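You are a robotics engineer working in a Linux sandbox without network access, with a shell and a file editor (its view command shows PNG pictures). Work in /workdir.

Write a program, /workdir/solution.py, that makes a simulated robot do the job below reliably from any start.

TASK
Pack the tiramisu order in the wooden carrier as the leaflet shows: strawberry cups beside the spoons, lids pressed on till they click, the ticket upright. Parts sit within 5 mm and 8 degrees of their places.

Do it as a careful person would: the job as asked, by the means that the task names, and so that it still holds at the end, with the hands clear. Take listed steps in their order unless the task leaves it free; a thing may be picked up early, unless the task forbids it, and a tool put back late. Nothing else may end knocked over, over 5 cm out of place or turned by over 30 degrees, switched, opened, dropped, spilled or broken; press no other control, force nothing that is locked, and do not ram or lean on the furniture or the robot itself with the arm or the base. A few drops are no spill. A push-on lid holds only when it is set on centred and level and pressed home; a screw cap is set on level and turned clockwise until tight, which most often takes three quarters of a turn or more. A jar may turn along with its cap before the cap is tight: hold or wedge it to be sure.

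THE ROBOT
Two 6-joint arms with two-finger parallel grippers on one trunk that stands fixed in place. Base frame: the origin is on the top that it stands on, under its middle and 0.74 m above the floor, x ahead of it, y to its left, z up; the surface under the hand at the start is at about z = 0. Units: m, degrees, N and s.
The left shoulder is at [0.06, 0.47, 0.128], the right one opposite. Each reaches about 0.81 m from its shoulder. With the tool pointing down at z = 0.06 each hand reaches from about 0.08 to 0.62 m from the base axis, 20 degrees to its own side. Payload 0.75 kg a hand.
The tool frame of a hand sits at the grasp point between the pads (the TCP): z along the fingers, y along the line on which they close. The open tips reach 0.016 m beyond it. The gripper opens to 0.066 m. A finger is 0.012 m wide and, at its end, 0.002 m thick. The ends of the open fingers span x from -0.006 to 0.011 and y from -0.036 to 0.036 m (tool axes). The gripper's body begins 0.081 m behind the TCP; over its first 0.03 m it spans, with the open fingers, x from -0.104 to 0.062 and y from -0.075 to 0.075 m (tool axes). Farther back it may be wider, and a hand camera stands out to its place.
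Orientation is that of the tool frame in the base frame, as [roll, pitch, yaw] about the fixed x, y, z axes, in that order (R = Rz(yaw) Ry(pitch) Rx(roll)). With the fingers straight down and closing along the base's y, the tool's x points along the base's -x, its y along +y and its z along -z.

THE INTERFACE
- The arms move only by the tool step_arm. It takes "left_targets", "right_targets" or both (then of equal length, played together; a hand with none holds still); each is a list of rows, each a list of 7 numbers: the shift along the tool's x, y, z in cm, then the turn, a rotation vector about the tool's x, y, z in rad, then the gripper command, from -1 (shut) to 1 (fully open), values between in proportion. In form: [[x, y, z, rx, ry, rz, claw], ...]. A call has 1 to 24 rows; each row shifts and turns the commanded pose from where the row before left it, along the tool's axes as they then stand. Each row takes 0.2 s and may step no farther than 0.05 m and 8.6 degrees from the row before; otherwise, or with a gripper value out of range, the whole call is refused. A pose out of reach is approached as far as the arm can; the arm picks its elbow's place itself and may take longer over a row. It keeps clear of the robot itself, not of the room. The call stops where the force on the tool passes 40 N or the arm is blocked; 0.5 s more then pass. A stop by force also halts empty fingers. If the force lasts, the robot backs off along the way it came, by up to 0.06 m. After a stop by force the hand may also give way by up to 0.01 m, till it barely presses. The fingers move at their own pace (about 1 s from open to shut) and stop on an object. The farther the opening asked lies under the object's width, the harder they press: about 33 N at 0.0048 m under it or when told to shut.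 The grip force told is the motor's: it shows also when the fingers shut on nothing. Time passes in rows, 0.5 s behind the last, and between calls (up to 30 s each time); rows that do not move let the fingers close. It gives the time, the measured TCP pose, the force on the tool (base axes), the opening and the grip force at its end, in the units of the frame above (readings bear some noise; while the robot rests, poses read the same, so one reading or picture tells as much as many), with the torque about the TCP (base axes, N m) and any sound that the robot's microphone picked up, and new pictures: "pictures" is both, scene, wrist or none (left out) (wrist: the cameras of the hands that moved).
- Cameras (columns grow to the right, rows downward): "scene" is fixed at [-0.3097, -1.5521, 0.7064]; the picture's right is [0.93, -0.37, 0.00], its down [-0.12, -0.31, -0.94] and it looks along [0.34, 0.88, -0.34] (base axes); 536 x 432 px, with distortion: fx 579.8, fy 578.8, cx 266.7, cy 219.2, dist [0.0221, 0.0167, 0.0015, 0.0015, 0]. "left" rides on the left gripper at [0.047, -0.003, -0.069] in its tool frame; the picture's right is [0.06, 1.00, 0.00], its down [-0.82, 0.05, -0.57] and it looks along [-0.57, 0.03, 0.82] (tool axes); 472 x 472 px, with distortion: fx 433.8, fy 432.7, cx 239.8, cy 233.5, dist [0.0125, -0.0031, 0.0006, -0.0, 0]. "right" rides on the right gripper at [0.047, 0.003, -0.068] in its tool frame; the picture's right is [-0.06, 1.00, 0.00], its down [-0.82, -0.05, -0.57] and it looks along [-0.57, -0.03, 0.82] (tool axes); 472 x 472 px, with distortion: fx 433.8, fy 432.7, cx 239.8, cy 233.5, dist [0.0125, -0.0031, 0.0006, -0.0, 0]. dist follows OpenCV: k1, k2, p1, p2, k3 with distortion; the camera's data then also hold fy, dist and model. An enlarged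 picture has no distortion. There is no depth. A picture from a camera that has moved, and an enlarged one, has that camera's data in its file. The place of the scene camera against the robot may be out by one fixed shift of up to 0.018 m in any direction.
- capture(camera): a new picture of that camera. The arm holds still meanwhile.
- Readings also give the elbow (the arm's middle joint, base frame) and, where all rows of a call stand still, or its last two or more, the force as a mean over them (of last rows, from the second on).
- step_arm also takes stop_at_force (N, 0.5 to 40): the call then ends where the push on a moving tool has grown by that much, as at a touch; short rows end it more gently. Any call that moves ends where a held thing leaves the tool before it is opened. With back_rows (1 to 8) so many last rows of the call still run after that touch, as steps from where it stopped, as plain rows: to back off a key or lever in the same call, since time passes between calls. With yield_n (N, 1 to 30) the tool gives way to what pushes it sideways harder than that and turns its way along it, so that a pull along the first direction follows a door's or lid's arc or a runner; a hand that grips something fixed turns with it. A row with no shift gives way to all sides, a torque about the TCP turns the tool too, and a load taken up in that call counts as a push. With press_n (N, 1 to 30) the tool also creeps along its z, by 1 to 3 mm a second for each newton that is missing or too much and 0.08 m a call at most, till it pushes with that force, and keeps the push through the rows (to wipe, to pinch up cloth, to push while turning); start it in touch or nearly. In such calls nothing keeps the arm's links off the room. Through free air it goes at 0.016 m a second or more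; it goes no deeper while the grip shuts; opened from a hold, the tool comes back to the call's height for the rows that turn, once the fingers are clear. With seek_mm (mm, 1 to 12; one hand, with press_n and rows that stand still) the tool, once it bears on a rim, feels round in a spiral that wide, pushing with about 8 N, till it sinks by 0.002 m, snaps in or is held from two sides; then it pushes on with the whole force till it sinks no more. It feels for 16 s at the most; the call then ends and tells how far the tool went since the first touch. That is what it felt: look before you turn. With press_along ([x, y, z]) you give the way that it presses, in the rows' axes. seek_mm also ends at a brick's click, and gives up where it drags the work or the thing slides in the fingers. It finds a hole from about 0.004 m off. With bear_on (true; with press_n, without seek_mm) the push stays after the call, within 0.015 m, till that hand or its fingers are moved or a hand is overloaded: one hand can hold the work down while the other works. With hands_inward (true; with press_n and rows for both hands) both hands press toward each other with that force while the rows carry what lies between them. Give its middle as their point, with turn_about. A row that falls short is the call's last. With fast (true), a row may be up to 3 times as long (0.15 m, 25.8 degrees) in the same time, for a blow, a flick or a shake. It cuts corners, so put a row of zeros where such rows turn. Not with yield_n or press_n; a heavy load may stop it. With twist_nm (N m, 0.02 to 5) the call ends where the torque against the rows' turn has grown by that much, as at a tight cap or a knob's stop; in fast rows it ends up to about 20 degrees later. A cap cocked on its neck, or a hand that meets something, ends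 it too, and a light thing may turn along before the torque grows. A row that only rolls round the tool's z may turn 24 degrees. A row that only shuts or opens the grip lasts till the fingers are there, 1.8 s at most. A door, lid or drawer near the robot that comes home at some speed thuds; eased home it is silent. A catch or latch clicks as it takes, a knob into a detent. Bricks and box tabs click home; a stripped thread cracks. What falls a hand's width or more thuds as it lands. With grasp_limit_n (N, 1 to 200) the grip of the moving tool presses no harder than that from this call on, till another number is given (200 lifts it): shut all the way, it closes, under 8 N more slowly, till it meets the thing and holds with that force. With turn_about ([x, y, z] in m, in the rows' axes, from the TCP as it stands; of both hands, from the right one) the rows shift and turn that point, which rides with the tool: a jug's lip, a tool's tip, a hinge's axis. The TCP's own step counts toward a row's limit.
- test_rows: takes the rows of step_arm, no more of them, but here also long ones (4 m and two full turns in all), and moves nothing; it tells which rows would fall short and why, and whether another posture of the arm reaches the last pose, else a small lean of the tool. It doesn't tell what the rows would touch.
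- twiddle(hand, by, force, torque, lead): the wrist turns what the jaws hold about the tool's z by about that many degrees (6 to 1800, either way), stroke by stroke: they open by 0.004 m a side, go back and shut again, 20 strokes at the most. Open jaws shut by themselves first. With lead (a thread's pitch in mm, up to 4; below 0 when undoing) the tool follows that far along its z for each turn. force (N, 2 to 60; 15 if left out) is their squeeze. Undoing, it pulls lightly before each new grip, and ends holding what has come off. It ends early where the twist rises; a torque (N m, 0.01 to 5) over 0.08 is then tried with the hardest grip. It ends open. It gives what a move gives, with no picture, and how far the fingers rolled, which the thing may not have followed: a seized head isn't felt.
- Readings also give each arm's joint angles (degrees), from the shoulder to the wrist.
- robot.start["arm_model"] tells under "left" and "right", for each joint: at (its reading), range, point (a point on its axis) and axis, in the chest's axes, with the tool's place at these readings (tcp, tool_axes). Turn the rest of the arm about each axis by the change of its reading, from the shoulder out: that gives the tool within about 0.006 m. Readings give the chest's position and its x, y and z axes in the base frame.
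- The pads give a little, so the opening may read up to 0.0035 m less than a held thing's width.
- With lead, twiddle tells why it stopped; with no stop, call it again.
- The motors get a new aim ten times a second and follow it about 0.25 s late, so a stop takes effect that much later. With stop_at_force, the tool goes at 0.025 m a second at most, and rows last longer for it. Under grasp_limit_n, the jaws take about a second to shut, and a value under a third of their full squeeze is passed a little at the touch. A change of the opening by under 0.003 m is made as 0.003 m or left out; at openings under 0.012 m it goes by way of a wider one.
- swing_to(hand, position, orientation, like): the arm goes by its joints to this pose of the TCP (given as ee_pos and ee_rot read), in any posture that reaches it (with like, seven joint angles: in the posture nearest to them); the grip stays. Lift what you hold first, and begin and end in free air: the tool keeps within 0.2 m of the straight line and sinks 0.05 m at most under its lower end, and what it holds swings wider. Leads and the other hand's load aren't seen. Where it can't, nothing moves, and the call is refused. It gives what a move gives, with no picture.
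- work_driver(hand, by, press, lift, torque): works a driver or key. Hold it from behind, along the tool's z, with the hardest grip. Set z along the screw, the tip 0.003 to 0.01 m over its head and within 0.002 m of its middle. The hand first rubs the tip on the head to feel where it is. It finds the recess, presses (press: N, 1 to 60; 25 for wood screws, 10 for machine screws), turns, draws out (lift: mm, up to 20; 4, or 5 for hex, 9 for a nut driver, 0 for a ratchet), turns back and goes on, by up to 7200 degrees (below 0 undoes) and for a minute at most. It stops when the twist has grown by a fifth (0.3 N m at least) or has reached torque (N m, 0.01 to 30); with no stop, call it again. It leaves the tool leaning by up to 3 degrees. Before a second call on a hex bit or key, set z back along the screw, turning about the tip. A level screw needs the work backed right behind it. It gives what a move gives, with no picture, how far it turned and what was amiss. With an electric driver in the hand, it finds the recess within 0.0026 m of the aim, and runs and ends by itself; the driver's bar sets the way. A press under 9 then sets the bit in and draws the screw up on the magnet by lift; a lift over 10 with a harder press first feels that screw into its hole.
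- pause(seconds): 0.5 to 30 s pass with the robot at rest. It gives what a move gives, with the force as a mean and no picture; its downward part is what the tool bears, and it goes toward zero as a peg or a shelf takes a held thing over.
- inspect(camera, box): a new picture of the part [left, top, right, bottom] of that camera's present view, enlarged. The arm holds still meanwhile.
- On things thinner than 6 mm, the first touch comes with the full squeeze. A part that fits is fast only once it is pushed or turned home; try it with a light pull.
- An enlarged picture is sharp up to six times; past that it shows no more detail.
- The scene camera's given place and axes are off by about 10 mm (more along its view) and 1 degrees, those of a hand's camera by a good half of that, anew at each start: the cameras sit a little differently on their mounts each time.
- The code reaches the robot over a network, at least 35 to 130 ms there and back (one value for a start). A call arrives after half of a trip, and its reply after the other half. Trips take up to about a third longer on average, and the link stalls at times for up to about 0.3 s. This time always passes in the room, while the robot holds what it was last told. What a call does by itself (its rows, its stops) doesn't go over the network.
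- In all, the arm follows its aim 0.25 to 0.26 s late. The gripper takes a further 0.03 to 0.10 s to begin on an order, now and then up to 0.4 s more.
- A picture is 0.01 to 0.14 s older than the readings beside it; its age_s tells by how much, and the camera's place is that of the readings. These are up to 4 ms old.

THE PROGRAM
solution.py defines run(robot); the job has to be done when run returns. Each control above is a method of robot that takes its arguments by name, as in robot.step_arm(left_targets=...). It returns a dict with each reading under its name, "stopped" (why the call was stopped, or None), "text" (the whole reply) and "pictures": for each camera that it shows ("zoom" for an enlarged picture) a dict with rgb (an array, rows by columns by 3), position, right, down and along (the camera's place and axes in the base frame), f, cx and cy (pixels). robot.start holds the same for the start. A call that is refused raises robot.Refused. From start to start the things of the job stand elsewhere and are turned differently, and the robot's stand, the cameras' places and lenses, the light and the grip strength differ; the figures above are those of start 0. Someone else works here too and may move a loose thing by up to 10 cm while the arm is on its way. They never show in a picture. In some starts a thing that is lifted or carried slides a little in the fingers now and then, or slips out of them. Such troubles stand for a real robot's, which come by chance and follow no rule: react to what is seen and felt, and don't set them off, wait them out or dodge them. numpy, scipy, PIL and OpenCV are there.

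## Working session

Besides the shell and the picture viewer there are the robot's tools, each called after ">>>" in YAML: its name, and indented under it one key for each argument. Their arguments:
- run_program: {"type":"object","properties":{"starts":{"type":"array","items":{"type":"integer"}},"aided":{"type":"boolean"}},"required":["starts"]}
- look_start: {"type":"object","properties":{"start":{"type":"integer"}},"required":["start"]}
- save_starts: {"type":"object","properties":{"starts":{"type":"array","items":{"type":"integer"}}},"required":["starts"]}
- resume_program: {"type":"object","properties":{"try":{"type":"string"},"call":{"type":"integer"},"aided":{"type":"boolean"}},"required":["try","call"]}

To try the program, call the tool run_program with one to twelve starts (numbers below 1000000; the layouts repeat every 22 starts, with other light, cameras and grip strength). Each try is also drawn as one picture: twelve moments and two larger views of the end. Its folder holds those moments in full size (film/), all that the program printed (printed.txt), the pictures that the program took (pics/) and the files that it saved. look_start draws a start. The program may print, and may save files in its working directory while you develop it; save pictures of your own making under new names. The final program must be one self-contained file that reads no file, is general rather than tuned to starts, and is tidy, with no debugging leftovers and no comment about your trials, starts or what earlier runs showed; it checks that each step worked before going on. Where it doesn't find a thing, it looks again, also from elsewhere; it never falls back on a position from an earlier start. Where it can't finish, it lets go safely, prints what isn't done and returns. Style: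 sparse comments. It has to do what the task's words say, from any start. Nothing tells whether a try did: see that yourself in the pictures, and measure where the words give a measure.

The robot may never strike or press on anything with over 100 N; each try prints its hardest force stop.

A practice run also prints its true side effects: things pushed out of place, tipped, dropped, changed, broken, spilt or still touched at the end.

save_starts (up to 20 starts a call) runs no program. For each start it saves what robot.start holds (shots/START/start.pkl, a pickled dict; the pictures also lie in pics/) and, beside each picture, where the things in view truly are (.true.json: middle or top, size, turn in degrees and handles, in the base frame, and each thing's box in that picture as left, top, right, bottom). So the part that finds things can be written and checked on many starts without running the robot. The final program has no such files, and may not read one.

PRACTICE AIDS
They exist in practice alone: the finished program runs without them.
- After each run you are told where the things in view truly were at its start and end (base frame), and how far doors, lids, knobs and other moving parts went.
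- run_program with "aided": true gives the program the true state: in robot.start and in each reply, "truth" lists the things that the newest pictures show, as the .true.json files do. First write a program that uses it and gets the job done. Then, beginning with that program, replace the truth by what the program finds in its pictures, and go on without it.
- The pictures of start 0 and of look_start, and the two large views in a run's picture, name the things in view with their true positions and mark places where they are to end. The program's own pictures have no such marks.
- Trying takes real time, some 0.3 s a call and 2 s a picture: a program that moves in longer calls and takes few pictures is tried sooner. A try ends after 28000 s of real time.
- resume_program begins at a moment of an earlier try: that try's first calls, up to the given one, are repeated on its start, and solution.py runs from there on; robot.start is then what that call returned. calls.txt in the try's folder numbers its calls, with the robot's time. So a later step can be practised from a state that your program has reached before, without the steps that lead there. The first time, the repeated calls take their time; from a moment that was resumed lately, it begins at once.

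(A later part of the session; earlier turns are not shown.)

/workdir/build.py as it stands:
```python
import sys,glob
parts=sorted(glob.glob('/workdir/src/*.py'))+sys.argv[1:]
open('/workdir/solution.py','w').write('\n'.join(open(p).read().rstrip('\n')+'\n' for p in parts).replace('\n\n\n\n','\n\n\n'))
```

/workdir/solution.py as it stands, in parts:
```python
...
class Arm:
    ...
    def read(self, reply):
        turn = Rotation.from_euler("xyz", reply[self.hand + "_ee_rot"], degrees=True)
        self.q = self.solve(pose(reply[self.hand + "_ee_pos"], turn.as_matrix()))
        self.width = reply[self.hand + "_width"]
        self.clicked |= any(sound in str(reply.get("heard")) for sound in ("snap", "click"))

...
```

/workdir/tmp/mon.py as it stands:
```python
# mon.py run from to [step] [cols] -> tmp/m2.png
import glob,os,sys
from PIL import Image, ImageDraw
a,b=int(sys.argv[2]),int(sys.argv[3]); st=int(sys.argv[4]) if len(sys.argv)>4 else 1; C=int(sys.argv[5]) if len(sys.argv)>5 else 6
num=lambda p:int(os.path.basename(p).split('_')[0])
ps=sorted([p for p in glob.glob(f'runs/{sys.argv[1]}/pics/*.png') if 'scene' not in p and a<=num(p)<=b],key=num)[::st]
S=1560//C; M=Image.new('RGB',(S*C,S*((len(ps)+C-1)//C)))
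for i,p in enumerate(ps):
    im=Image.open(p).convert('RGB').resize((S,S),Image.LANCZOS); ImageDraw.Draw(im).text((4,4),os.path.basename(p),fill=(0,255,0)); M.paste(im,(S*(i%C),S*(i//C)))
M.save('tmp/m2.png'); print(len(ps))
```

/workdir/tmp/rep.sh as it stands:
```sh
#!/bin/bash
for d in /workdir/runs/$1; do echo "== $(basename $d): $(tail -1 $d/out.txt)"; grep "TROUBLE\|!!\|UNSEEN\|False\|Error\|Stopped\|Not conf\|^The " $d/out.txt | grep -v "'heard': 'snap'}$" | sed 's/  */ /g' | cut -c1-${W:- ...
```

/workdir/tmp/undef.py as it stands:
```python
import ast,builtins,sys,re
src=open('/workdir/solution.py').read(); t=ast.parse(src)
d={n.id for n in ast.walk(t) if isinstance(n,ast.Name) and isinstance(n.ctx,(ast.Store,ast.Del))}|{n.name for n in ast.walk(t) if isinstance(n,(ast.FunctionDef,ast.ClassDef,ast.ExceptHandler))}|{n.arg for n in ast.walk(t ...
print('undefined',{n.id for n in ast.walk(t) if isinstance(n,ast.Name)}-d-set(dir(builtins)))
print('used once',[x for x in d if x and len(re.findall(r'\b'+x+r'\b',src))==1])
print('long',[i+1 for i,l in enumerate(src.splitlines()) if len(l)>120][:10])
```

```bash
cd /workdir; python3 build.py; python3 tmp/undef.py; cp solution.py tmp/final_068.py; bash tmp/rep.sh '067_*'; for s in 7014 7006 7016; do grep -c "w17" runs/067_start$s/out.txt; done; cut -c1-190 runs/067_start7009/out.txt | head -120
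```

```text
undefined set()
used once []
long []
== 067_start7006:  816  1157 end, real 1176 s
 433 640 pick TROUBLE the lid isn't where it was
 633 916 lower -> False
== 067_start7009:  154   343 end, real 372 s
 64 130 !! step_arm stopped in row 5 (left hand): the held thing left the tool; the commanded pose is now the measured one {}
 64 130 place TROUBLE the ice pack slipped out of the fingers
 120 247 pick TROUBLE the ice pack isn't where it was
 131 279 pick TROUBLE the ice pack isn't where it was
 145 320 pick TROUBLE the ice pack isn't where it was
 153 339 pick TROUBLE the ice pack isn't where it was
 153 339 pack TROUBLE the ice pack isn't where it was
Stopped, as the ice pack isn't where it was. Not packed: ice pack, pot holder, strawberry cup, strawberry cup, coffee cup, coffee cup, lid, lid, lid, lid, spoon, spoon, s
== 067_start7014:  780  1033 end, real 1037 s
 53 106 pick TROUBLE the ice pack isn't where it was
== 067_start7016:  771  1052 end, real 1038 s
4
4
4
   0     0 survey 
  47    95 carrier [0.4 0.1] -73.95082570791408 []
  47    95 pack  ice pack 
  47    95 search  ice pack
  49   112    fit#236 l ice pa OK 1.00/1.00 96 [-0.7  0.2 -0.6 -0.1 -0.0 -0.1] tru [ 0.5  3.2 -0.6] y-180 t0
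  49   112   search -> True
  49   112 pick  left ice pack   tilt 0 w36
  51   114    fit#237 l ice pa OK 1.00/1.00 64 [-0.4 -0.2 -0.3  0.0 -0.0 -0.0] tru [ 0.2  2.9 -0.3] y-180 t0
  60   124    descend gate 14: 25.4/0.4 17.3/0.3 14.5/0.2 12.9/0.5 9.3/0.6 8.1/0.3 4.6/0.4 0.3/0.5 [0.1 0.1 0.0]
  61   125    shut 35.6 F 18.4
  63   127    fit#238 l ice pa OK 1.00/1.00 54 [ 0.5 -0.1  0.2  0.1  0.2  0.0] tru [0.3 3.6 0.0] y-180 t1
  64   130 !! step_arm stopped in row 5 (left hand): the held thing left the tool; the commanded pose is now the measured one {}
  64   130 place TROUBLE the ice pack slipped out of the fingers
  64   130 recover   
  67   134 search  carrier
  70   141    fit#239 l carrie BAD 0.01/0.01 6 [-0.7  1.1 -0.2  0.0  0.0  0.2] tru [ 99.3 -11.5  -0.2] y-1 t0
  70   141    fit#240 l carrie BAD 0.22/0.22 47 [-11.7   8.5   0.3   0.0   0.1   0.6] tru [ -0.2 -27.2   0.3] y174 t0
  70   141    fit#241 l carrie BAD 0.18/0.18 43 [13.3  7.1  0.1  0.0 -0.0  0.7] tru [ -5.5 -40.8   0.1] y-96 t0
  70   141    fit#242 l carrie BAD 0.19/0.19 59 [  3.2 -17.2  -0.1  -0.0   0.0  -4.6] tru [  6.5 -38.2  -0.1] y-12 t0
  70   141    fit#243 l carrie BAD 0.21/0.21 57 [-32.4  10.9   0.0   0.0   0.1  -1.1] tru [-10.0  -9.3   0.0] y82 t0
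  72   144    fit#244 l carrie BAD 0.01/0.01 6 [-0.7  1.1 -0.2  0.0  0.0  0.2] tru [ 99.3 -11.5  -0.2] y-1 t0
  72   144    fit#245 l carrie BAD 0.01/0.01 2 [ 0.2 -0.3 -0.3 -0.0  0.0  0.9] tru [ 98.2 -12.6  -0.4] y-0 t0
  72   144    fit#246 l carrie BAD 0.26/0.26 100 [ 5.0 13.3 -0.4  0.1 -0.0 -2.9] tru [10.6 -3.0 -0.4] y90 t0
  72   144    fit#247 l carrie BAD 0.30/0.30 78 [-9.8 16.1  0.0  0.1  0.1 -5.9] tru [-3.8 -5.8  0.0] y87 t0
  72   144    fit#248 l carrie BAD 0.39/0.39 118 [14.5 -0.1 -0.6 -0.0 -0.3 -2.9] tru [-11.6  -5.8  -0.5] y-180 t0
  72   144    fit#249 l carrie OK 0.72/0.74 58 [19.2 -0.3  0.0  0.0 -0.1 -3.0] tru [-13.0  -1.2   0.0] y-180 t0
  72   144    fit#250 l carrie BAD 0.14/0.14 55 [-10.1 -18.4  -0.4  -0.1   0.1  -1.5] tru [ -1.2 -16.0  -0.4] y-88 t0
  72   144    fit#251 l carrie BAD 0.36/0.36 46 [  4.2 -27.8  -0.5  -0.1   0.0  -3.0] tru [-18.1 -11.8  -0.5] y-90 t0
  72   144    fit#252 l carrie OK 1.00/1.00 325 [-39.0   1.4  -0.1  -0.0   0.1  -3.0] tru [ 0.5  2.8 -0.1] y0 t0
  72   144    fit#253 l carrie OK 0.99/0.99 211 [-39.1   1.3  -0.1  -0.1   0.1  -3.0] tru [ 0.3  2.9 -0.1] y0 t0
  72   144   search -> True
  72   144 search  ice pack
  74   148    fit#254 l ice pa BAD 0.00/0.02 0 [-0.3 -0.9  0.1 -0.1  0.0  0.1] tru [ 33.3 -37.9  -5.9] y165 t90
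  74   148    fit#255 l ice pa BAD 0.54/0.54 43 [-4.2  5.3  0.2  0.0  0.0 -0.7] tru [-3.5  6.4 -5.8] y-180 t90
  74   148    fit#256 l ice pa BAD 0.08/0.08 5 [ 0.3  1.5  0.0  0.0 -0.0  2.0] tru [58.7 42.5 -6.0] y171 t90
  74   148    fit#257 l ice pa BAD 0.42/0.42 24 [ 7.4  3.2  0.0  0.0 -0.0 -0.8] tru [-45.3 -27.8  -6.0] y-180 t90
  74   148    fit#258 l ice pa BAD 0.00/0.04 0 [ 1.3 -0.3 -0.0 -0.0 -0.0  0.1] tru [  58.4 -157.9   -6.0] y-79 t90
  76   152    fit#259 l ice pa BAD 0.00/0.02 0 [-0.3 -0.9  0.1 -0.1  0.0  0.1] tru [ 33.3 -37.9  -5.9] y165 t90
  76   152    fit#260 l ice pa BAD 0.00/0.04 0 [-0.2  0.4 -0.1  0.0  0.0  0.0] tru [ 32.9 -36.7  -6.1] y165 t90
  76   152    fit#261 l ice pa BAD 0.49/0.49 42 [-6.1  5.3 -0.0  0.0  0.0 -0.7] tru [-0.9  5.1 -6.0] y-180 t90
  76   152    fit#262 l ice pa BAD 0.54/0.54 43 [-7.2  7.9  0.3  0.0  0.0 -0.7] tru [-3.4  6.4 -5.7] y-180 t90
  76   152    fit#263 l ice pa BAD 0.37/0.37 23 [-6.7 -1.3 -0.1 -0.0  0.0  3.1] tru [54.5 40.0 -6.1] y-180 t90
  76   152    fit#264 l ice pa BAD 0.37/0.37 20 [-0.7  7.2 -0.2  0.0  0.0  3.4] tru [54.3 50.4 -6.2] y-180 t90
  76   152    fit#265 l ice pa BAD 0.30/0.35 23 [ 4.2 -5.2  0.0 -0.0 -0.0 -0.6] tru [-38.3 -36.2  -6.0] y-180 t90
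  76   152    fit#266 l ice pa BAD 0.41/0.41 24 [ 0.9  5.8 -0.0  0.0 -0.0 -0.8] tru [-47.9 -30.0  -6.0] y-180 t90
  78   158    fit#267 l ice pa BAD 0.00/0.02 0 [-0.3 -0.9  0.1 -0.1  0.0  0.1] tru [ 33.3 -37.9  -5.9] y165 t90
  78   158    fit#268 l ice pa BAD 0.00/0.04 0 [-0.2  0.4 -0.1  0.0  0.0  0.0] tru [ 32.9 -36.7  -6.1] y165 t90
  78   158    fit#269 l ice pa BAD 0.00/0.03 0 [-0.3  0.1 -0.1  0.0  0.0 -0.0] tru [ 32.8 -37.0  -6.1] y165 t90
  78   158    fit#270 l ice pa BAD 0.52/0.52 43 [ 1.5  4.9  0.1  0.0 -0.0 -0.8] tru [ 5.2  9.7 -5.9] y-180 t90
  78   158    fit#271 l ice pa BAD 0.49/0.49 42 [-6.1  5.3 -0.0  0.0  0.0 -0.7] tru [-0.9  5.1 -6.0] y-180 t90
  78   158    fit#272 l ice pa BAD 0.54/0.54 43 [-7.2  7.9  0.3  0.0  0.0 -0.7] tru [-3.4  6.4 -5.7] y-180 t90
  78   158    fit#273 l ice pa BAD 0.30/0.35 23 [ 4.2 -5.2  0.0 -0.0 -0.0 -0.6] tru [-38.3 -36.2  -6.0] y-180 t90
  78   158    fit#274 l ice pa BAD 0.45/0.45 22 [ 2.1  2.9 -0.0  0.0 -0.0 -0.8] tru [-45.1 -31.4  -6.0] y-180 t90
  78   158    fit#275 l ice pa BAD 0.41/0.41 24 [ 0.9  5.8 -0.0  0.0 -0.0 -0.8] tru [-47.9 -30.0  -6.0] y-180 t90
  78   158    fit#276 l ice pa BAD 0.20/0.20 19 [-3.5 -1.2 -0.1 -0.0  0.0  3.1] tru [57.0 42.0 -6.1] y-180 t90
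  78   158    fit#277 l ice pa BAD 0.37/0.37 23 [-6.7 -1.3 -0.1 -0.0  0.0  3.1] tru [54.5 40.0 -6.1] y-180 t90
  78   158    fit#278 l ice pa BAD 0.37/0.37 20 [-0.7  7.2 -0.2  0.0  0.0  3.4] tru [54.3 50.4 -6.2] y-180 t90
  80   167    fit#279 l ice pa BAD 0.00/0.02 0 [-0.3 -0.9  0.1 -0.1  0.0  0.1] tru [ 33.3 -37.9  -5.9] y165 t90
  80   167    fit#280 l ice pa BAD 0.00/0.04 0 [-0.2  0.4 -0.1  0.0  0.0  0.0] tru [ 32.9 -36.7  -6.1] y165 t90
  80   167    fit#281 l ice pa BAD 0.00/0.03 0 [-0.3  0.1 -0.1  0.0  0.0 -0.0] tru [ 32.8 -37.0  -6.1] y165 t90
  80   167    fit#282 l ice pa BAD 0.52/0.52 43 [ 1.5  4.9  0.1  0.0 -0.0 -0.8] tru [ 5.2  9.7 -5.9] y-180 t90
  80   167    fit#283 l ice pa BAD 0.49/0.49 42 [-6.1  5.3 -0.0  0.0  0.0 -0.7] tru [-0.9  5.1 -6.0] y-180 t90
  80   167    fit#284 l ice pa BAD 0.54/0.54 43 [-7.2  7.9  0.3  0.0  0.0 -0.7] tru [-3.4  6.4 -5.7] y-180 t90
  80   167    fit#285 l ice pa BAD 0.30/0.35 23 [ 4.2 -5.2  0.0 -0.0 -0.0 -0.6] tru [-38.3 -36.2  -6.0] y-180 t90
  80   167    fit#286 l ice pa BAD 0.45/0.45 22 [ 2.1  2.9 -0.0  0.0 -0.0 -0.8] tru [-45.1 -31.4  -6.0] y-180 t90
  80   167    fit#287 l ice pa BAD 0.41/0.41 24 [ 0.9  5.8 -0.0  0.0 -0.0 -0.8] tru [-47.9 -30.0  -6.0] y-180 t90
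  80   167    fit#288 l ice pa BAD 0.20/0.20 19 [-3.5 -1.2 -0.1 -0.0  0.0  3.1] tru [57.0 42.0 -6.1] y-180 t90
  80   167    fit#289 l ice pa BAD 0.37/0.37 23 [-6.7 -1.3 -0.1 -0.0  0.0  3.1] tru [54.5 40.0 -6.1] y-180 t90
  80   167    fit#290 l ice pa BAD 0.37/0.37 20 [-0.7  7.2 -0.2  0.0  0.0  3.4] tru [54.3 50.4 -6.2] y-180 t90
  82   174    fit#291 l ice pa BAD 0.00/0.02 0 [-0.3 -0.9  0.1 -0.1  0.0  0.1] tru [ 33.3 -37.9  -5.9] y165 t90
  82   174    fit#292 l ice pa BAD 0.00/0.04 0 [-0.2  0.4 -0.1  0.0  0.0  0.0] tru [ 32.9 -36.7  -6.1] y165 t90
  82   174    fit#293 l ice pa BAD 0.00/0.03 0 [-0.3  0.1 -0.1  0.0  0.0 -0.0] tru [ 32.8 -37.0  -6.1] y165 t90
  82   174    fit#294 l ice pa BAD 0.52/0.52 43 [ 1.5  4.9  0.1  0.0 -0.0 -0.8] tru [ 5.2  9.7 -5.9] y-180 t90
  82   174    fit#295 l ice pa BAD 0.49/0.49 42 [-6.1  5.3 -0.0  0.0  0.0 -0.7] tru [-0.9  5.1 -6.0] y-180 t90
  82   174    fit#296 l ice pa BAD 0.54/0.54 43 [-7.2  7.9  0.3  0.0  0.0 -0.7] tru [-3.4  6.4 -5.7] y-180 t90
  82   174    fit#297 l ice pa BAD 0.30/0.35 23 [ 4.2 -5.2  0.0 -0.0 -0.0 -0.6] tru [-38.3 -36.2  -6.0] y-180 t90
  82   174    fit#298 l ice pa BAD 0.45/0.45 22 [ 2.1  2.9 -0.0  0.0 -0.0 -0.8] tru [-45.1 -31.4  -6.0] y-180 t90
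  82   174    fit#299 l ice pa BAD 0.41/0.41 24 [ 0.9  5.8 -0.0  0.0 -0.0 -0.8] tru [-47.9 -30.0  -6.0] y-180 t90
  82   174    fit#300 l ice pa BAD 0.08/0.10 8 [-13.3   1.7  -0.4   0.0   0.1   1.4] tru [44.4 41.0 -6.4] y-174 t90
  82   174    fit#301 l ice pa BAD 0.36/0.36 21 [-7.9  4.8 -0.1  0.0  0.0 -4.6] tru [46.2 47.0 -6.1] y-180 t90
  82   174    fit#302 l ice pa BAD 0.38/0.38 21 [-0.2  1.7 -0.0  0.0 -0.0 -4.6] tru [53.8 50.1 -6.0] y-180 t90
  94   196    fit#303 l ice pa BAD 0.00/0.02 0 [-0.3 -0.9  0.1 -0.1  0.0  0.1] tru [ 33.3 -37.9  -5.9] y165 t90
  94   196    fit#304 l ice pa BAD 0.00/0.04 0 [-0.2  0.4 -0.1  0.0  0.0  0.0] tru [ 32.9 -36.7  -6.1] y165 t90
  94   196    fit#305 l ice pa BAD 0.00/0.02 0 [ 0.0  0.5  0.0  0.0 -0.0  0.0] tru [ 32.9 -36.5  -6.0] y165 t90
  94   196    fit#306 l ice pa BAD 0.52/0.52 43 [ 1.8  3.4  0.1  0.0 -0.0 -0.8] tru [ 5.2  9.7 -5.9] y-180 t90
  94   196    fit#307 l ice pa BAD 0.49/0.49 42 [-5.9  3.8 -0.0  0.0  0.0 -0.7] tru [-1.0  5.1 -6.0] y-180 t90
  94   196    fit#308 l ice pa BAD 0.54/0.54 43 [-7.0  6.4  0.3  0.0  0.0 -0.7] tru [-3.4  6.4 -5.7] y-180 t90
  94   196    fit#309 l ice pa BAD 0.30/0.38 23 [ 5.8 -1.4 -0.1 -0.0 -0.0 -4.7] tru [-36.9 -35.0  -6.1] y-180 t90
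  94   196    fit#310 l ice pa BAD 0.26/0.26 22 [ 1.4 -0.3  0.0 -0.0 -0.0 -4.5] tru [-40.8 -37.2  -6.0] y-180 t90
  94   196    fit#311 l ice pa BAD 0.37/0.37 19 [ 1.5 -0.5 -0.0 -0.0 -0.0 -4.9] tru [-40.6 -37.3  -6.0] y-180 t90
  94   196    fit#312 l ice pa BAD 0.08/0.11 8 [-0.0 -0.4 -0.1 -0.0  0.0  0.8] tru [54.3 49.7 -6.1] y-174 t90
  94   196    fit#313 l ice pa BAD 0.24/0.24 19 [-0.6  3.8  0.1  0.0  0.0 -4.5] tru [51.0 52.3 -5.9] y-180 t90
  94   196    fit#314 l ice pa BAD 0.36/0.36 21 [-6.4  3.2 -0.1  0.0  0.0 -4.6] tru [47.2 47.8 -6.1] y-180 t90
  94   196    fit#315 l ice pa BAD 0.00/0.00 0 [ 0.0  0.0 -0.0  0.0 -0.0  0.0] tru [ 246.0 -682.0   -6.0] y177 t90
 106   218    fit#316 l ice pa BAD 0.00/0.02 0 [-0.3 -0.9  0.1 -0.1  0.0  0.1] tru [ 33.3 -37.9  -5.9] y165 t90
 106   218    fit#317 l ice pa BAD 0.00/0.04 0 [-0.2  0.4 -0.1  0.0  0.0  0.0] tru [ 32.9 -36.7  -6.1] y165 t90
 106   218    fit#318 l ice pa BAD 0.00/0.02 0 [ 0.0  0.5  0.0  0.0 -0.0  0.0] tru [ 32.9 -36.5  -6.0] y165 t90
 106   218    fit#319 l ice pa BAD 0.52/0.52 43 [ 1.8  3.4  0.1  0.0 -0.0 -0.8] tru [ 5.2  9.7 -5.9] y-180 t90
 106   218    fit#320 l ice pa BAD 0.49/0.49 42 [-5.9  3.8 -0.0  0.0  0.0 -0.7] tru [-1.0  5.1 -6.0] y-180 t90
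 106   218    fit#321 l ice pa BAD 0.54/0.54 43 [-7.0  6.4  0.3  0.0  0.0 -0.7] tru [-3.4  6.4 -5.7] y-180 t90
 106   218    fit#322 l ice pa BAD 0.30/0.38 23 [ 5.8 -1.4 -0.1 -0.0 -0.0 -4.7] tru [-36.9 -35.0  -6.1] y-180 t90
 106   218    fit#323 l ice pa BAD 0.26/0.26 22 [ 1.4 -0.3  0.0 -0.0 -0.0 -4.5] tru [-40.8 -37.2  -6.0] y-180 t90
 106   218    fit#324 l ice pa BAD 0.37/0.37 19 [ 1.5 -0.5 -0.0 -0.0 -0.0 -4.9] tru [-40.6 -37.3  -6.0] y-180 t90
 106   218    fit#325 l ice pa BAD 0.08/0.11 8 [-0.0 -0.4 -0.1 -0.0  0.0  0.8] tru [54.3 49.7 -6.1] y-174 t90
 106   218    fit#326 l ice pa BAD 0.24/0.24 19 [-0.6  3.8  0.1  0.0  0.0 -4.5] tru [51.0 52.3 -5.9] y-180 t90
 106   218    fit#327 l ice pa BAD 0.36/0.36 21 [-6.4  3.2 -0.1  0.0  0.0 -4.6] tru [47.2 47.8 -6.1] y-180 t90
 118   240    fit#328 l ice pa BAD 0.00/0.02 0 [-0.3 -0.9  0.1 -0.1  0.0  0.1] tru [ 33.3 -37.9  -5.9] y165 t90
 118   240    fit#329 l ice pa BAD 0.00/0.04 0 [-0.2  0.4 -0.1  0.0  0.0  0.0] tru [ 32.9 -36.7  -6.1] y165 t90
 118   240    fit#330 l ice pa BAD 0.00/0.02 0 [ 0.0  0.5  0.0  0.0 -0.0  0.0] tru [ 32.9 -36.5  -6.0] y165 t90
 118   240    fit#331 l ice pa BAD 0.52/0.52 43 [ 1.8  3.4  0.1  0.0 -0.0 -0.8] tru [ 5.2  9.7 -5.9] y-180 t90
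 118   240    fit#332 l ice pa BAD 0.49/0.49 42 [-5.9  3.8 -0.0  0.0  0.0 -0.7] tru [-1.0  5.1 -6.0] y-180 t90
 118   240    fit#333 l ice pa BAD 0.54/0.54 43 [-7.0  6.4  0.3  0.0  0.0 -0.7] tru [-3.4  6.4 -5.7] y-180 t90
 118   240    fit#334 l ice pa BAD 0.31/0.31 22 [ 2.6  1.9  0.0  0.0 -0.0  3.3] tru [-45.0 -30.9  -6.0] y-180 t90
 118   240    fit#335 l ice pa OK 0.62/0.62 45 [60.1  8.5  0.5  0.1 -0.2  3.4] tru [-2.4  8.2 -5.5] y-180 t90
 118   240    fit#336 l ice pa OK 0.63/0.63 45 [60.3  8.0  0.5  0.1 -0.2  3.3] tru [-2.0  7.9 -5.5] y-180 t90
 118   240   search -> True
 118   240 pick  left ice pack   tilt 16 w36
 120   247    fit#337 l ice pa BAD 0.43/0.43 25 [ 0.3 -1.8  0.4 -0.0 -0.0 -0.2] tru [-1.0  7.0 -5.6] y-180 t90
 120   247 pick TROUBLE the ice pack isn't where it was
 120   247 recover   
```

```bash
cd /workdir && python3 tmp/mon.py 067_start7009 55 200 1 7; sed -n '/^def squared/,/^def pick/p' solution.py; sed -n '/^def onlook/,/^def press_on/p' solution.py
```

```text
46
def squared(grip, hold):
    """A part's pose in the tool's frame, once the pads have centred it and turned a thin one into their plane."""
    if hold.thin:
        normal = grip[:3, :3] @ about(2, hold.headings[0])[:, 1]
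        grip = pose(hold.pad, rot(np.cross(normal, [0, np.sign(normal[1]), 0]))) @ pose(-hold.pad) @ grip
    return shifted(grip, [0, -carry(grip, UP * hold.height)[1], 0])


def slack(arm, scale):
    """How far the held thing may have slid in the fingers, as a covariance."""
    out_of_plane = 0.25 if arm.hold.thin else 0.8
    cov = spread(3 * scale, out_of_plane / 2, 3 * scale, out_of_plane, 4 * scale, out_of_plane)
    spin = 4 * (arm.load.kind is SPOON and not arm.hold.thin)
    return seen_from(pose(-arm.hold.pad) @ arm.grip, cov) + spread(0, 0, 0, 0, 0, spin)


def regard(room, arm, view):
    """Measures how the held thing sits in the fingers, and how uncertain that is; False if that doesn't show."""
    arm.loose, least = slack(arm, 1), 0.5
    if arm.hold.thin:
        arm.grip = squared(arm.grip, arm.hold)
        return False
    T = arm.tool(view.q) @ arm.grip
    for cov in arm.loose, slack(arm, 3):
        fit = sight(room, view, arm.load, T, cov, RIGID)
        if fit.edged > least and fit.support > 0.3 and fit.count >= 12:
            arm.grip, arm.loose = arm.mount @ fit.M, fit.cov + spread(0.4, 0.4, 0.4, 0.3, 0.3, 0.3)
            least = fit.edged + 0.1
        if fit.edged > 0.75:
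            break
    return least > 0.5


def footing(T, z):
    """The upright pose, on the level z, of a part that may lean in a slot."""
    return flat(*carry(T, UP * 14 * MM)[:2], yaw_of(T), z)


def faintness(room, fit, kind):
    """A cost for a view that shows little of a flat thing's outline, or shows a spoon against the wood."""
    shown = len(fit.outline()[0])
    fit.behind.append((CARRIER.solids, inv(fit.view.camera) @ room.carrier.T, kind is SPOON))
    return 120 / (shown + len(fit.outline()[0]) + 20)


def peer(room, arm, thing, near):
    """Brings the camera to where a flat thing shows well, in a posture not far from a given one."""
    top = raised(pose(), 1.6 * thing.kind.height)

    def flaw(view):
        fit = expect(room, view, thing, thing.T, LEANING)
        faint = faintness(room, fit, thing.kind)
        unknown = np.sqrt(np.diag(seen_from(top, fit.foresee()))[:3].sum())
        return unknown / MM + faint + 0.5 * np.abs(view.q - near).sum()

    return watch(room, arm, thing.middle, flaw, ranges=(0.17, 0.21, 0.26))


def pick(room, arm, thing, hold, grasp):
def onlook(room, arm, relative):
    """Brings the other camera to where it adds most to what the holding hand's own will see."""
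    thing, carrier = arm.load, room.carrier
    held = carrier.T @ relative
    tool = held @ inv(arm.grip)
    own = expect(room, room.blank(arm).moved(arm.angles(tool)), carrier, carrier.T, RIGID)
    ours = arm.loose + seen_from(relative, own.foresee())

    def flaw(view):
        theirs = seen_from(relative, expect(room, view, carrier, carrier.T, RIGID, None, [tool]).foresee() + RIGID)
        fit = expect(room, view, thing, held, ours + theirs, RIGID, [tool])
        gain = ours @ np.linalg.inv(ours + theirs)
        unknown = np.sqrt(np.diag(ours - gain @ (ours + theirs - fit.foresee()) @ gain.T)[:2])
        faint = faintness(room, fit, thing.kind) if thing.kind in FLAT else 0
        return 2.5 * np.linalg.norm(unknown / ENTRY[thing.kind][1:] / MM) + 1.5 * faint

    watch(room, arm.partner, held[:3, 3], flaw, [arm.tool(), tool, raised(tool, -0.04)])


def align(room, arm):
    """Looks with both cameras. Returns where the arm should take the carrier to be, going by the held thing,
    and whether a camera has seen how that sits in the fingers."""
    carrier, view, side = room.carrier, room.look(arm), room.look(arm.partner)
    base = track(room, side)
    known = regard(room, arm, view)
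    held = arm.tool() @ arm.grip
    own = sight(room, view, carrier, carrier.T, RIGID)
    if own.support > 0.45 and own.count >= 10:
        relative, cov = inv(own.T) @ held, own.cov
    else:
        relative, cov = inv(carrier.T) @ held, seen_from(inv(arm.tool()) @ carrier.T, arm.doubt)
    theirs = seen_from(relative, base.cov + RIGID)
    allowances = [arm.loose] if known else [arm.loose, slack(arm, 3)]
    least, slid, off = 0, np.zeros(6), np.zeros(6)
    for loose in allowances if base.good else ():
        ours = loose + seen_from(relative, cov)
        seen = sight(room, side, arm.load, base.T @ relative, ours + theirs, RIGID)
        change = untwist(inv(seen.guess) @ seen.M)
        if seen.good and seen.support > least and (seen.count >= 45 or np.linalg.norm(change[:3]) < 4 * MM):
            surprise = np.linalg.solve(ours + theirs, change)
            least, slid, off = seen.support + 0.08, loose @ surprise, ours @ surprise
    arm.grip = arm.grip @ twist(slid)
    return arm.tool() @ arm.grip @ inv(relative @ twist(off)), known or least > 0


def seated(room, arm, seat):
    """Whether the cameras find the held thing down on its seat all round."""
    relative = inv(align(room, arm)[0] @ seat) @ arm.tool() @ arm.grip
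    return relative[2, 3] + np.abs(relative[2, :2]) @ arm.load.kind.solids[0][1, :2] < 5 * MM


def lower(room, arm, seat, target):
    """Lowers the held thing into its opening; unless it is then home, it is lifted straight out again."""
    entry, *within = np.array(ENTRY[arm.load.kind]) * MM
    gauge, above, home = target[:2, :2].T / np.c_[within], raised(target, entry + 12 * MM), False
    if (arm.tool() @ arm.grip - target)[2, 3] < entry + 7 * MM:
        arm.glide(above @ inv(arm.grip), 0.01)
    height = arm.descend(target @ inv(arm.grip), arm.grip[:3, 3], entry, gauge)
    try:
        home = arm.clicked or (height < max(5 * MM, entry - 4 * MM) and seated(room, arm, seat))
    finally:
        if not home:
            arm.glide(above @ inv(arm.grip), 0.01)
    return home


def withdraw(arm, hold):
    arm.load = None
    arm.relax()
    arm.fingers(hold.opening)
    arm.glide(raised(arm.tool(), 0.04), 0.012)


def approach(room, arm, down, rise):
    """Brings the tool that high over a pose, or nearer to the shoulder where that is out of easy reach."""
    poses = np.array([raised(drawn_in(arm, down, pull), rise) for pull in np.arange(0, 0.1, 0.015)])
    room.travel(arm, poses[np.argmax(arm.strain(arm.angles(poses)) < 0.85)])


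def place(room, arm, seat):
    """Puts the held thing on its seat in the carrier, with the other hand's camera looking on."""
    thing, carrier = arm.load, room.carrier
    seat = seat @ best_turn(room, arm, carrier.T @ seat)
    hover = max(ENTRY[thing.kind][0] * MM, 0.04 - seat[2, 3]) + 0.016
    aims, alarms = list(AIMS), 0
    for viewpoint in range(5):
        approach(room, arm, carrier.T @ seat @ inv(arm.grip), max(hover, 0.08 - seat[2, 3]))
        onlook(room, arm, raised(seat, hover))
        try:
            track(room, room.look(arm.partner))
            arm.glide(raised(carrier.T @ seat, hover) @ inv(arm.grip))
            for aim in aims[:3]:
                base, seen = align(room, arm)
                if not seen and viewpoint < 2:
                    break
                if lower(room, arm, seat, base @ seat @ flat(*aim)):
                    room.put(thing, carrier.T @ seat, carrier)
                    return withdraw(arm, arm.hold)
                del aims[0]
        except Moved:
            alarms += 1
            if alarms > 1:  # a single view may be a poor one
                raise
        if not aims:
            break
        arm.partner.failures.append(arm.partner.q)
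    raise Trouble(f"the {thing.kind.name} won't go in")


def set_down(arm, target, gate):
    """Lowers the held thing by feel, trying to either side of a slot, and lets it go."""
    across = np.eye(2)[np.argmin(arm.load.kind.solids[0][1, :2])]
    for offset in np.array([0, 2, -2, 4, -4, 1, -1, 3, -3]) * 0.85 * MM:
        goal = target @ flat(*across * offset) @ inv(arm.grip)
        arm.glide(raised(goal, gate + 0.012), 0.01)
        if arm.descend(goal, arm.grip[:3, 3], gate, ROUGHLY * 2) < 5 * MM:
            break
    withdraw(arm, arm.hold)


def put_back(room, arm):
    """Returns the held thing to where it was taken from."""
    thing = arm.load
    room.park(arm.partner)
    try:
        target = thing.T @ best_turn(room, arm, thing.T)
    except Blocked:  # it has turned so far in the fingers that it can't be held level
        target = arm.pickup @ arm.grip
    approach(room, arm, target @ inv(arm.grip), 0.05)
    regard(room, arm, room.look(arm))
    gates = {None: 5 * MM, room.rack: RACK_TOP - RACK_FLOOR, room.carrier: ENTRY[thing.kind][0] * MM}
    set_down(arm, target, gates[thing.base])


def press_on(arm, lid):
```

View /workdir/tmp/m2.png

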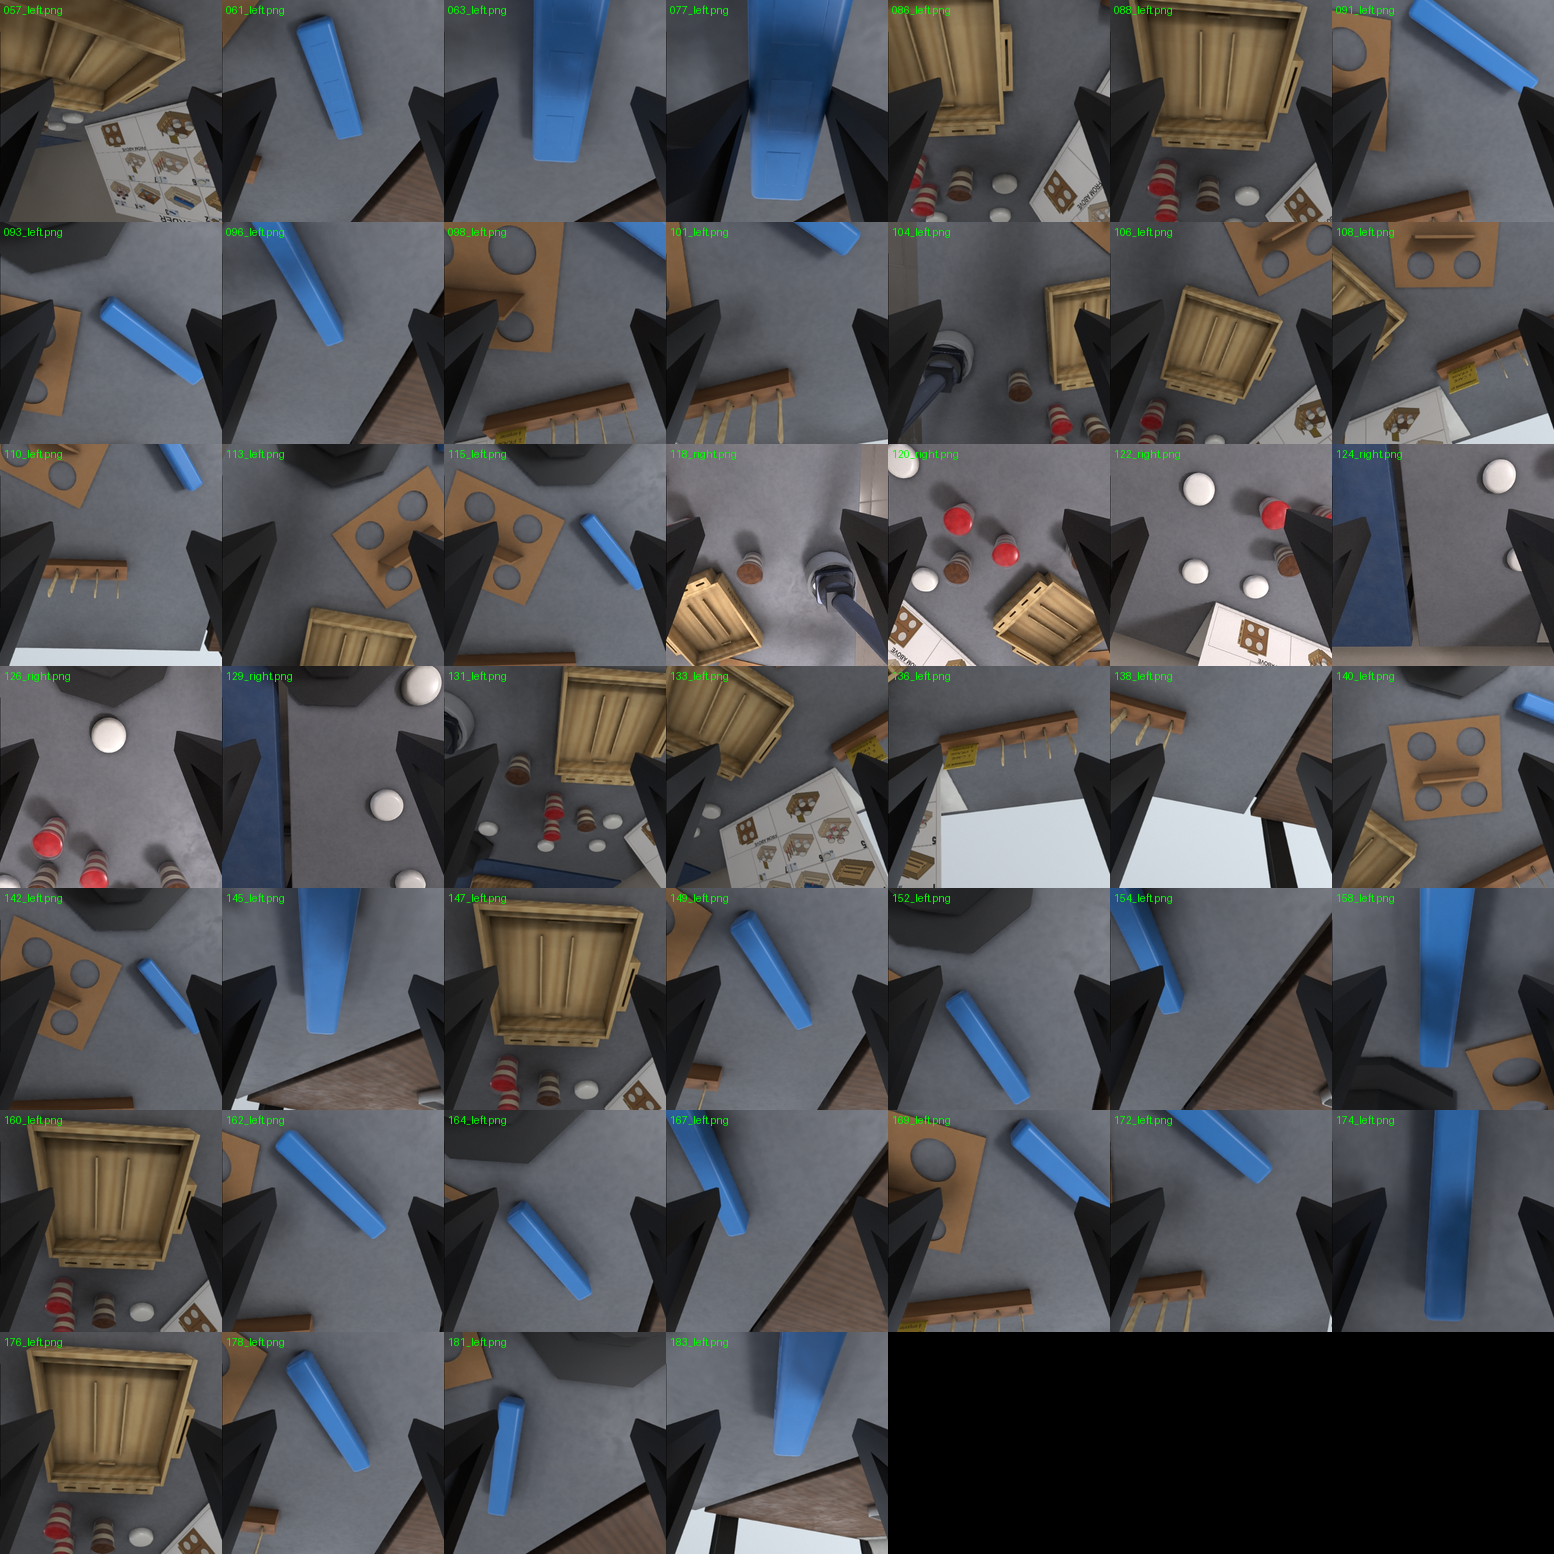

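```bash
cd /workdir; cmp solution.py tmp/final_068.py && diff tmp/final_064.py solution.py; grep -n -i -E "truth|open\(|pickle|_S\.|deliberate" solution.py; python3 -c "import ast;ast.parse(open('solution.py').read());print('ok')"
```

```text
1416c1416,1417
<          SPOON: [Hold((90, 270), 84, 9, 2, 22, 20), Hold((0, 180), 82, 7, 17, 36, 15, cost=0.8)],
---
>          SPOON: [Hold((90, 270), 84, 9, 2, 22, 20), Hold((0, 180), 82, 7, 17, 36, 15, cost=0.8),
>                  Hold((0, 180), 82, 7, 17, 27, 15, cost=1.25)],  # opened less, beside a leaning spoon
ok
```

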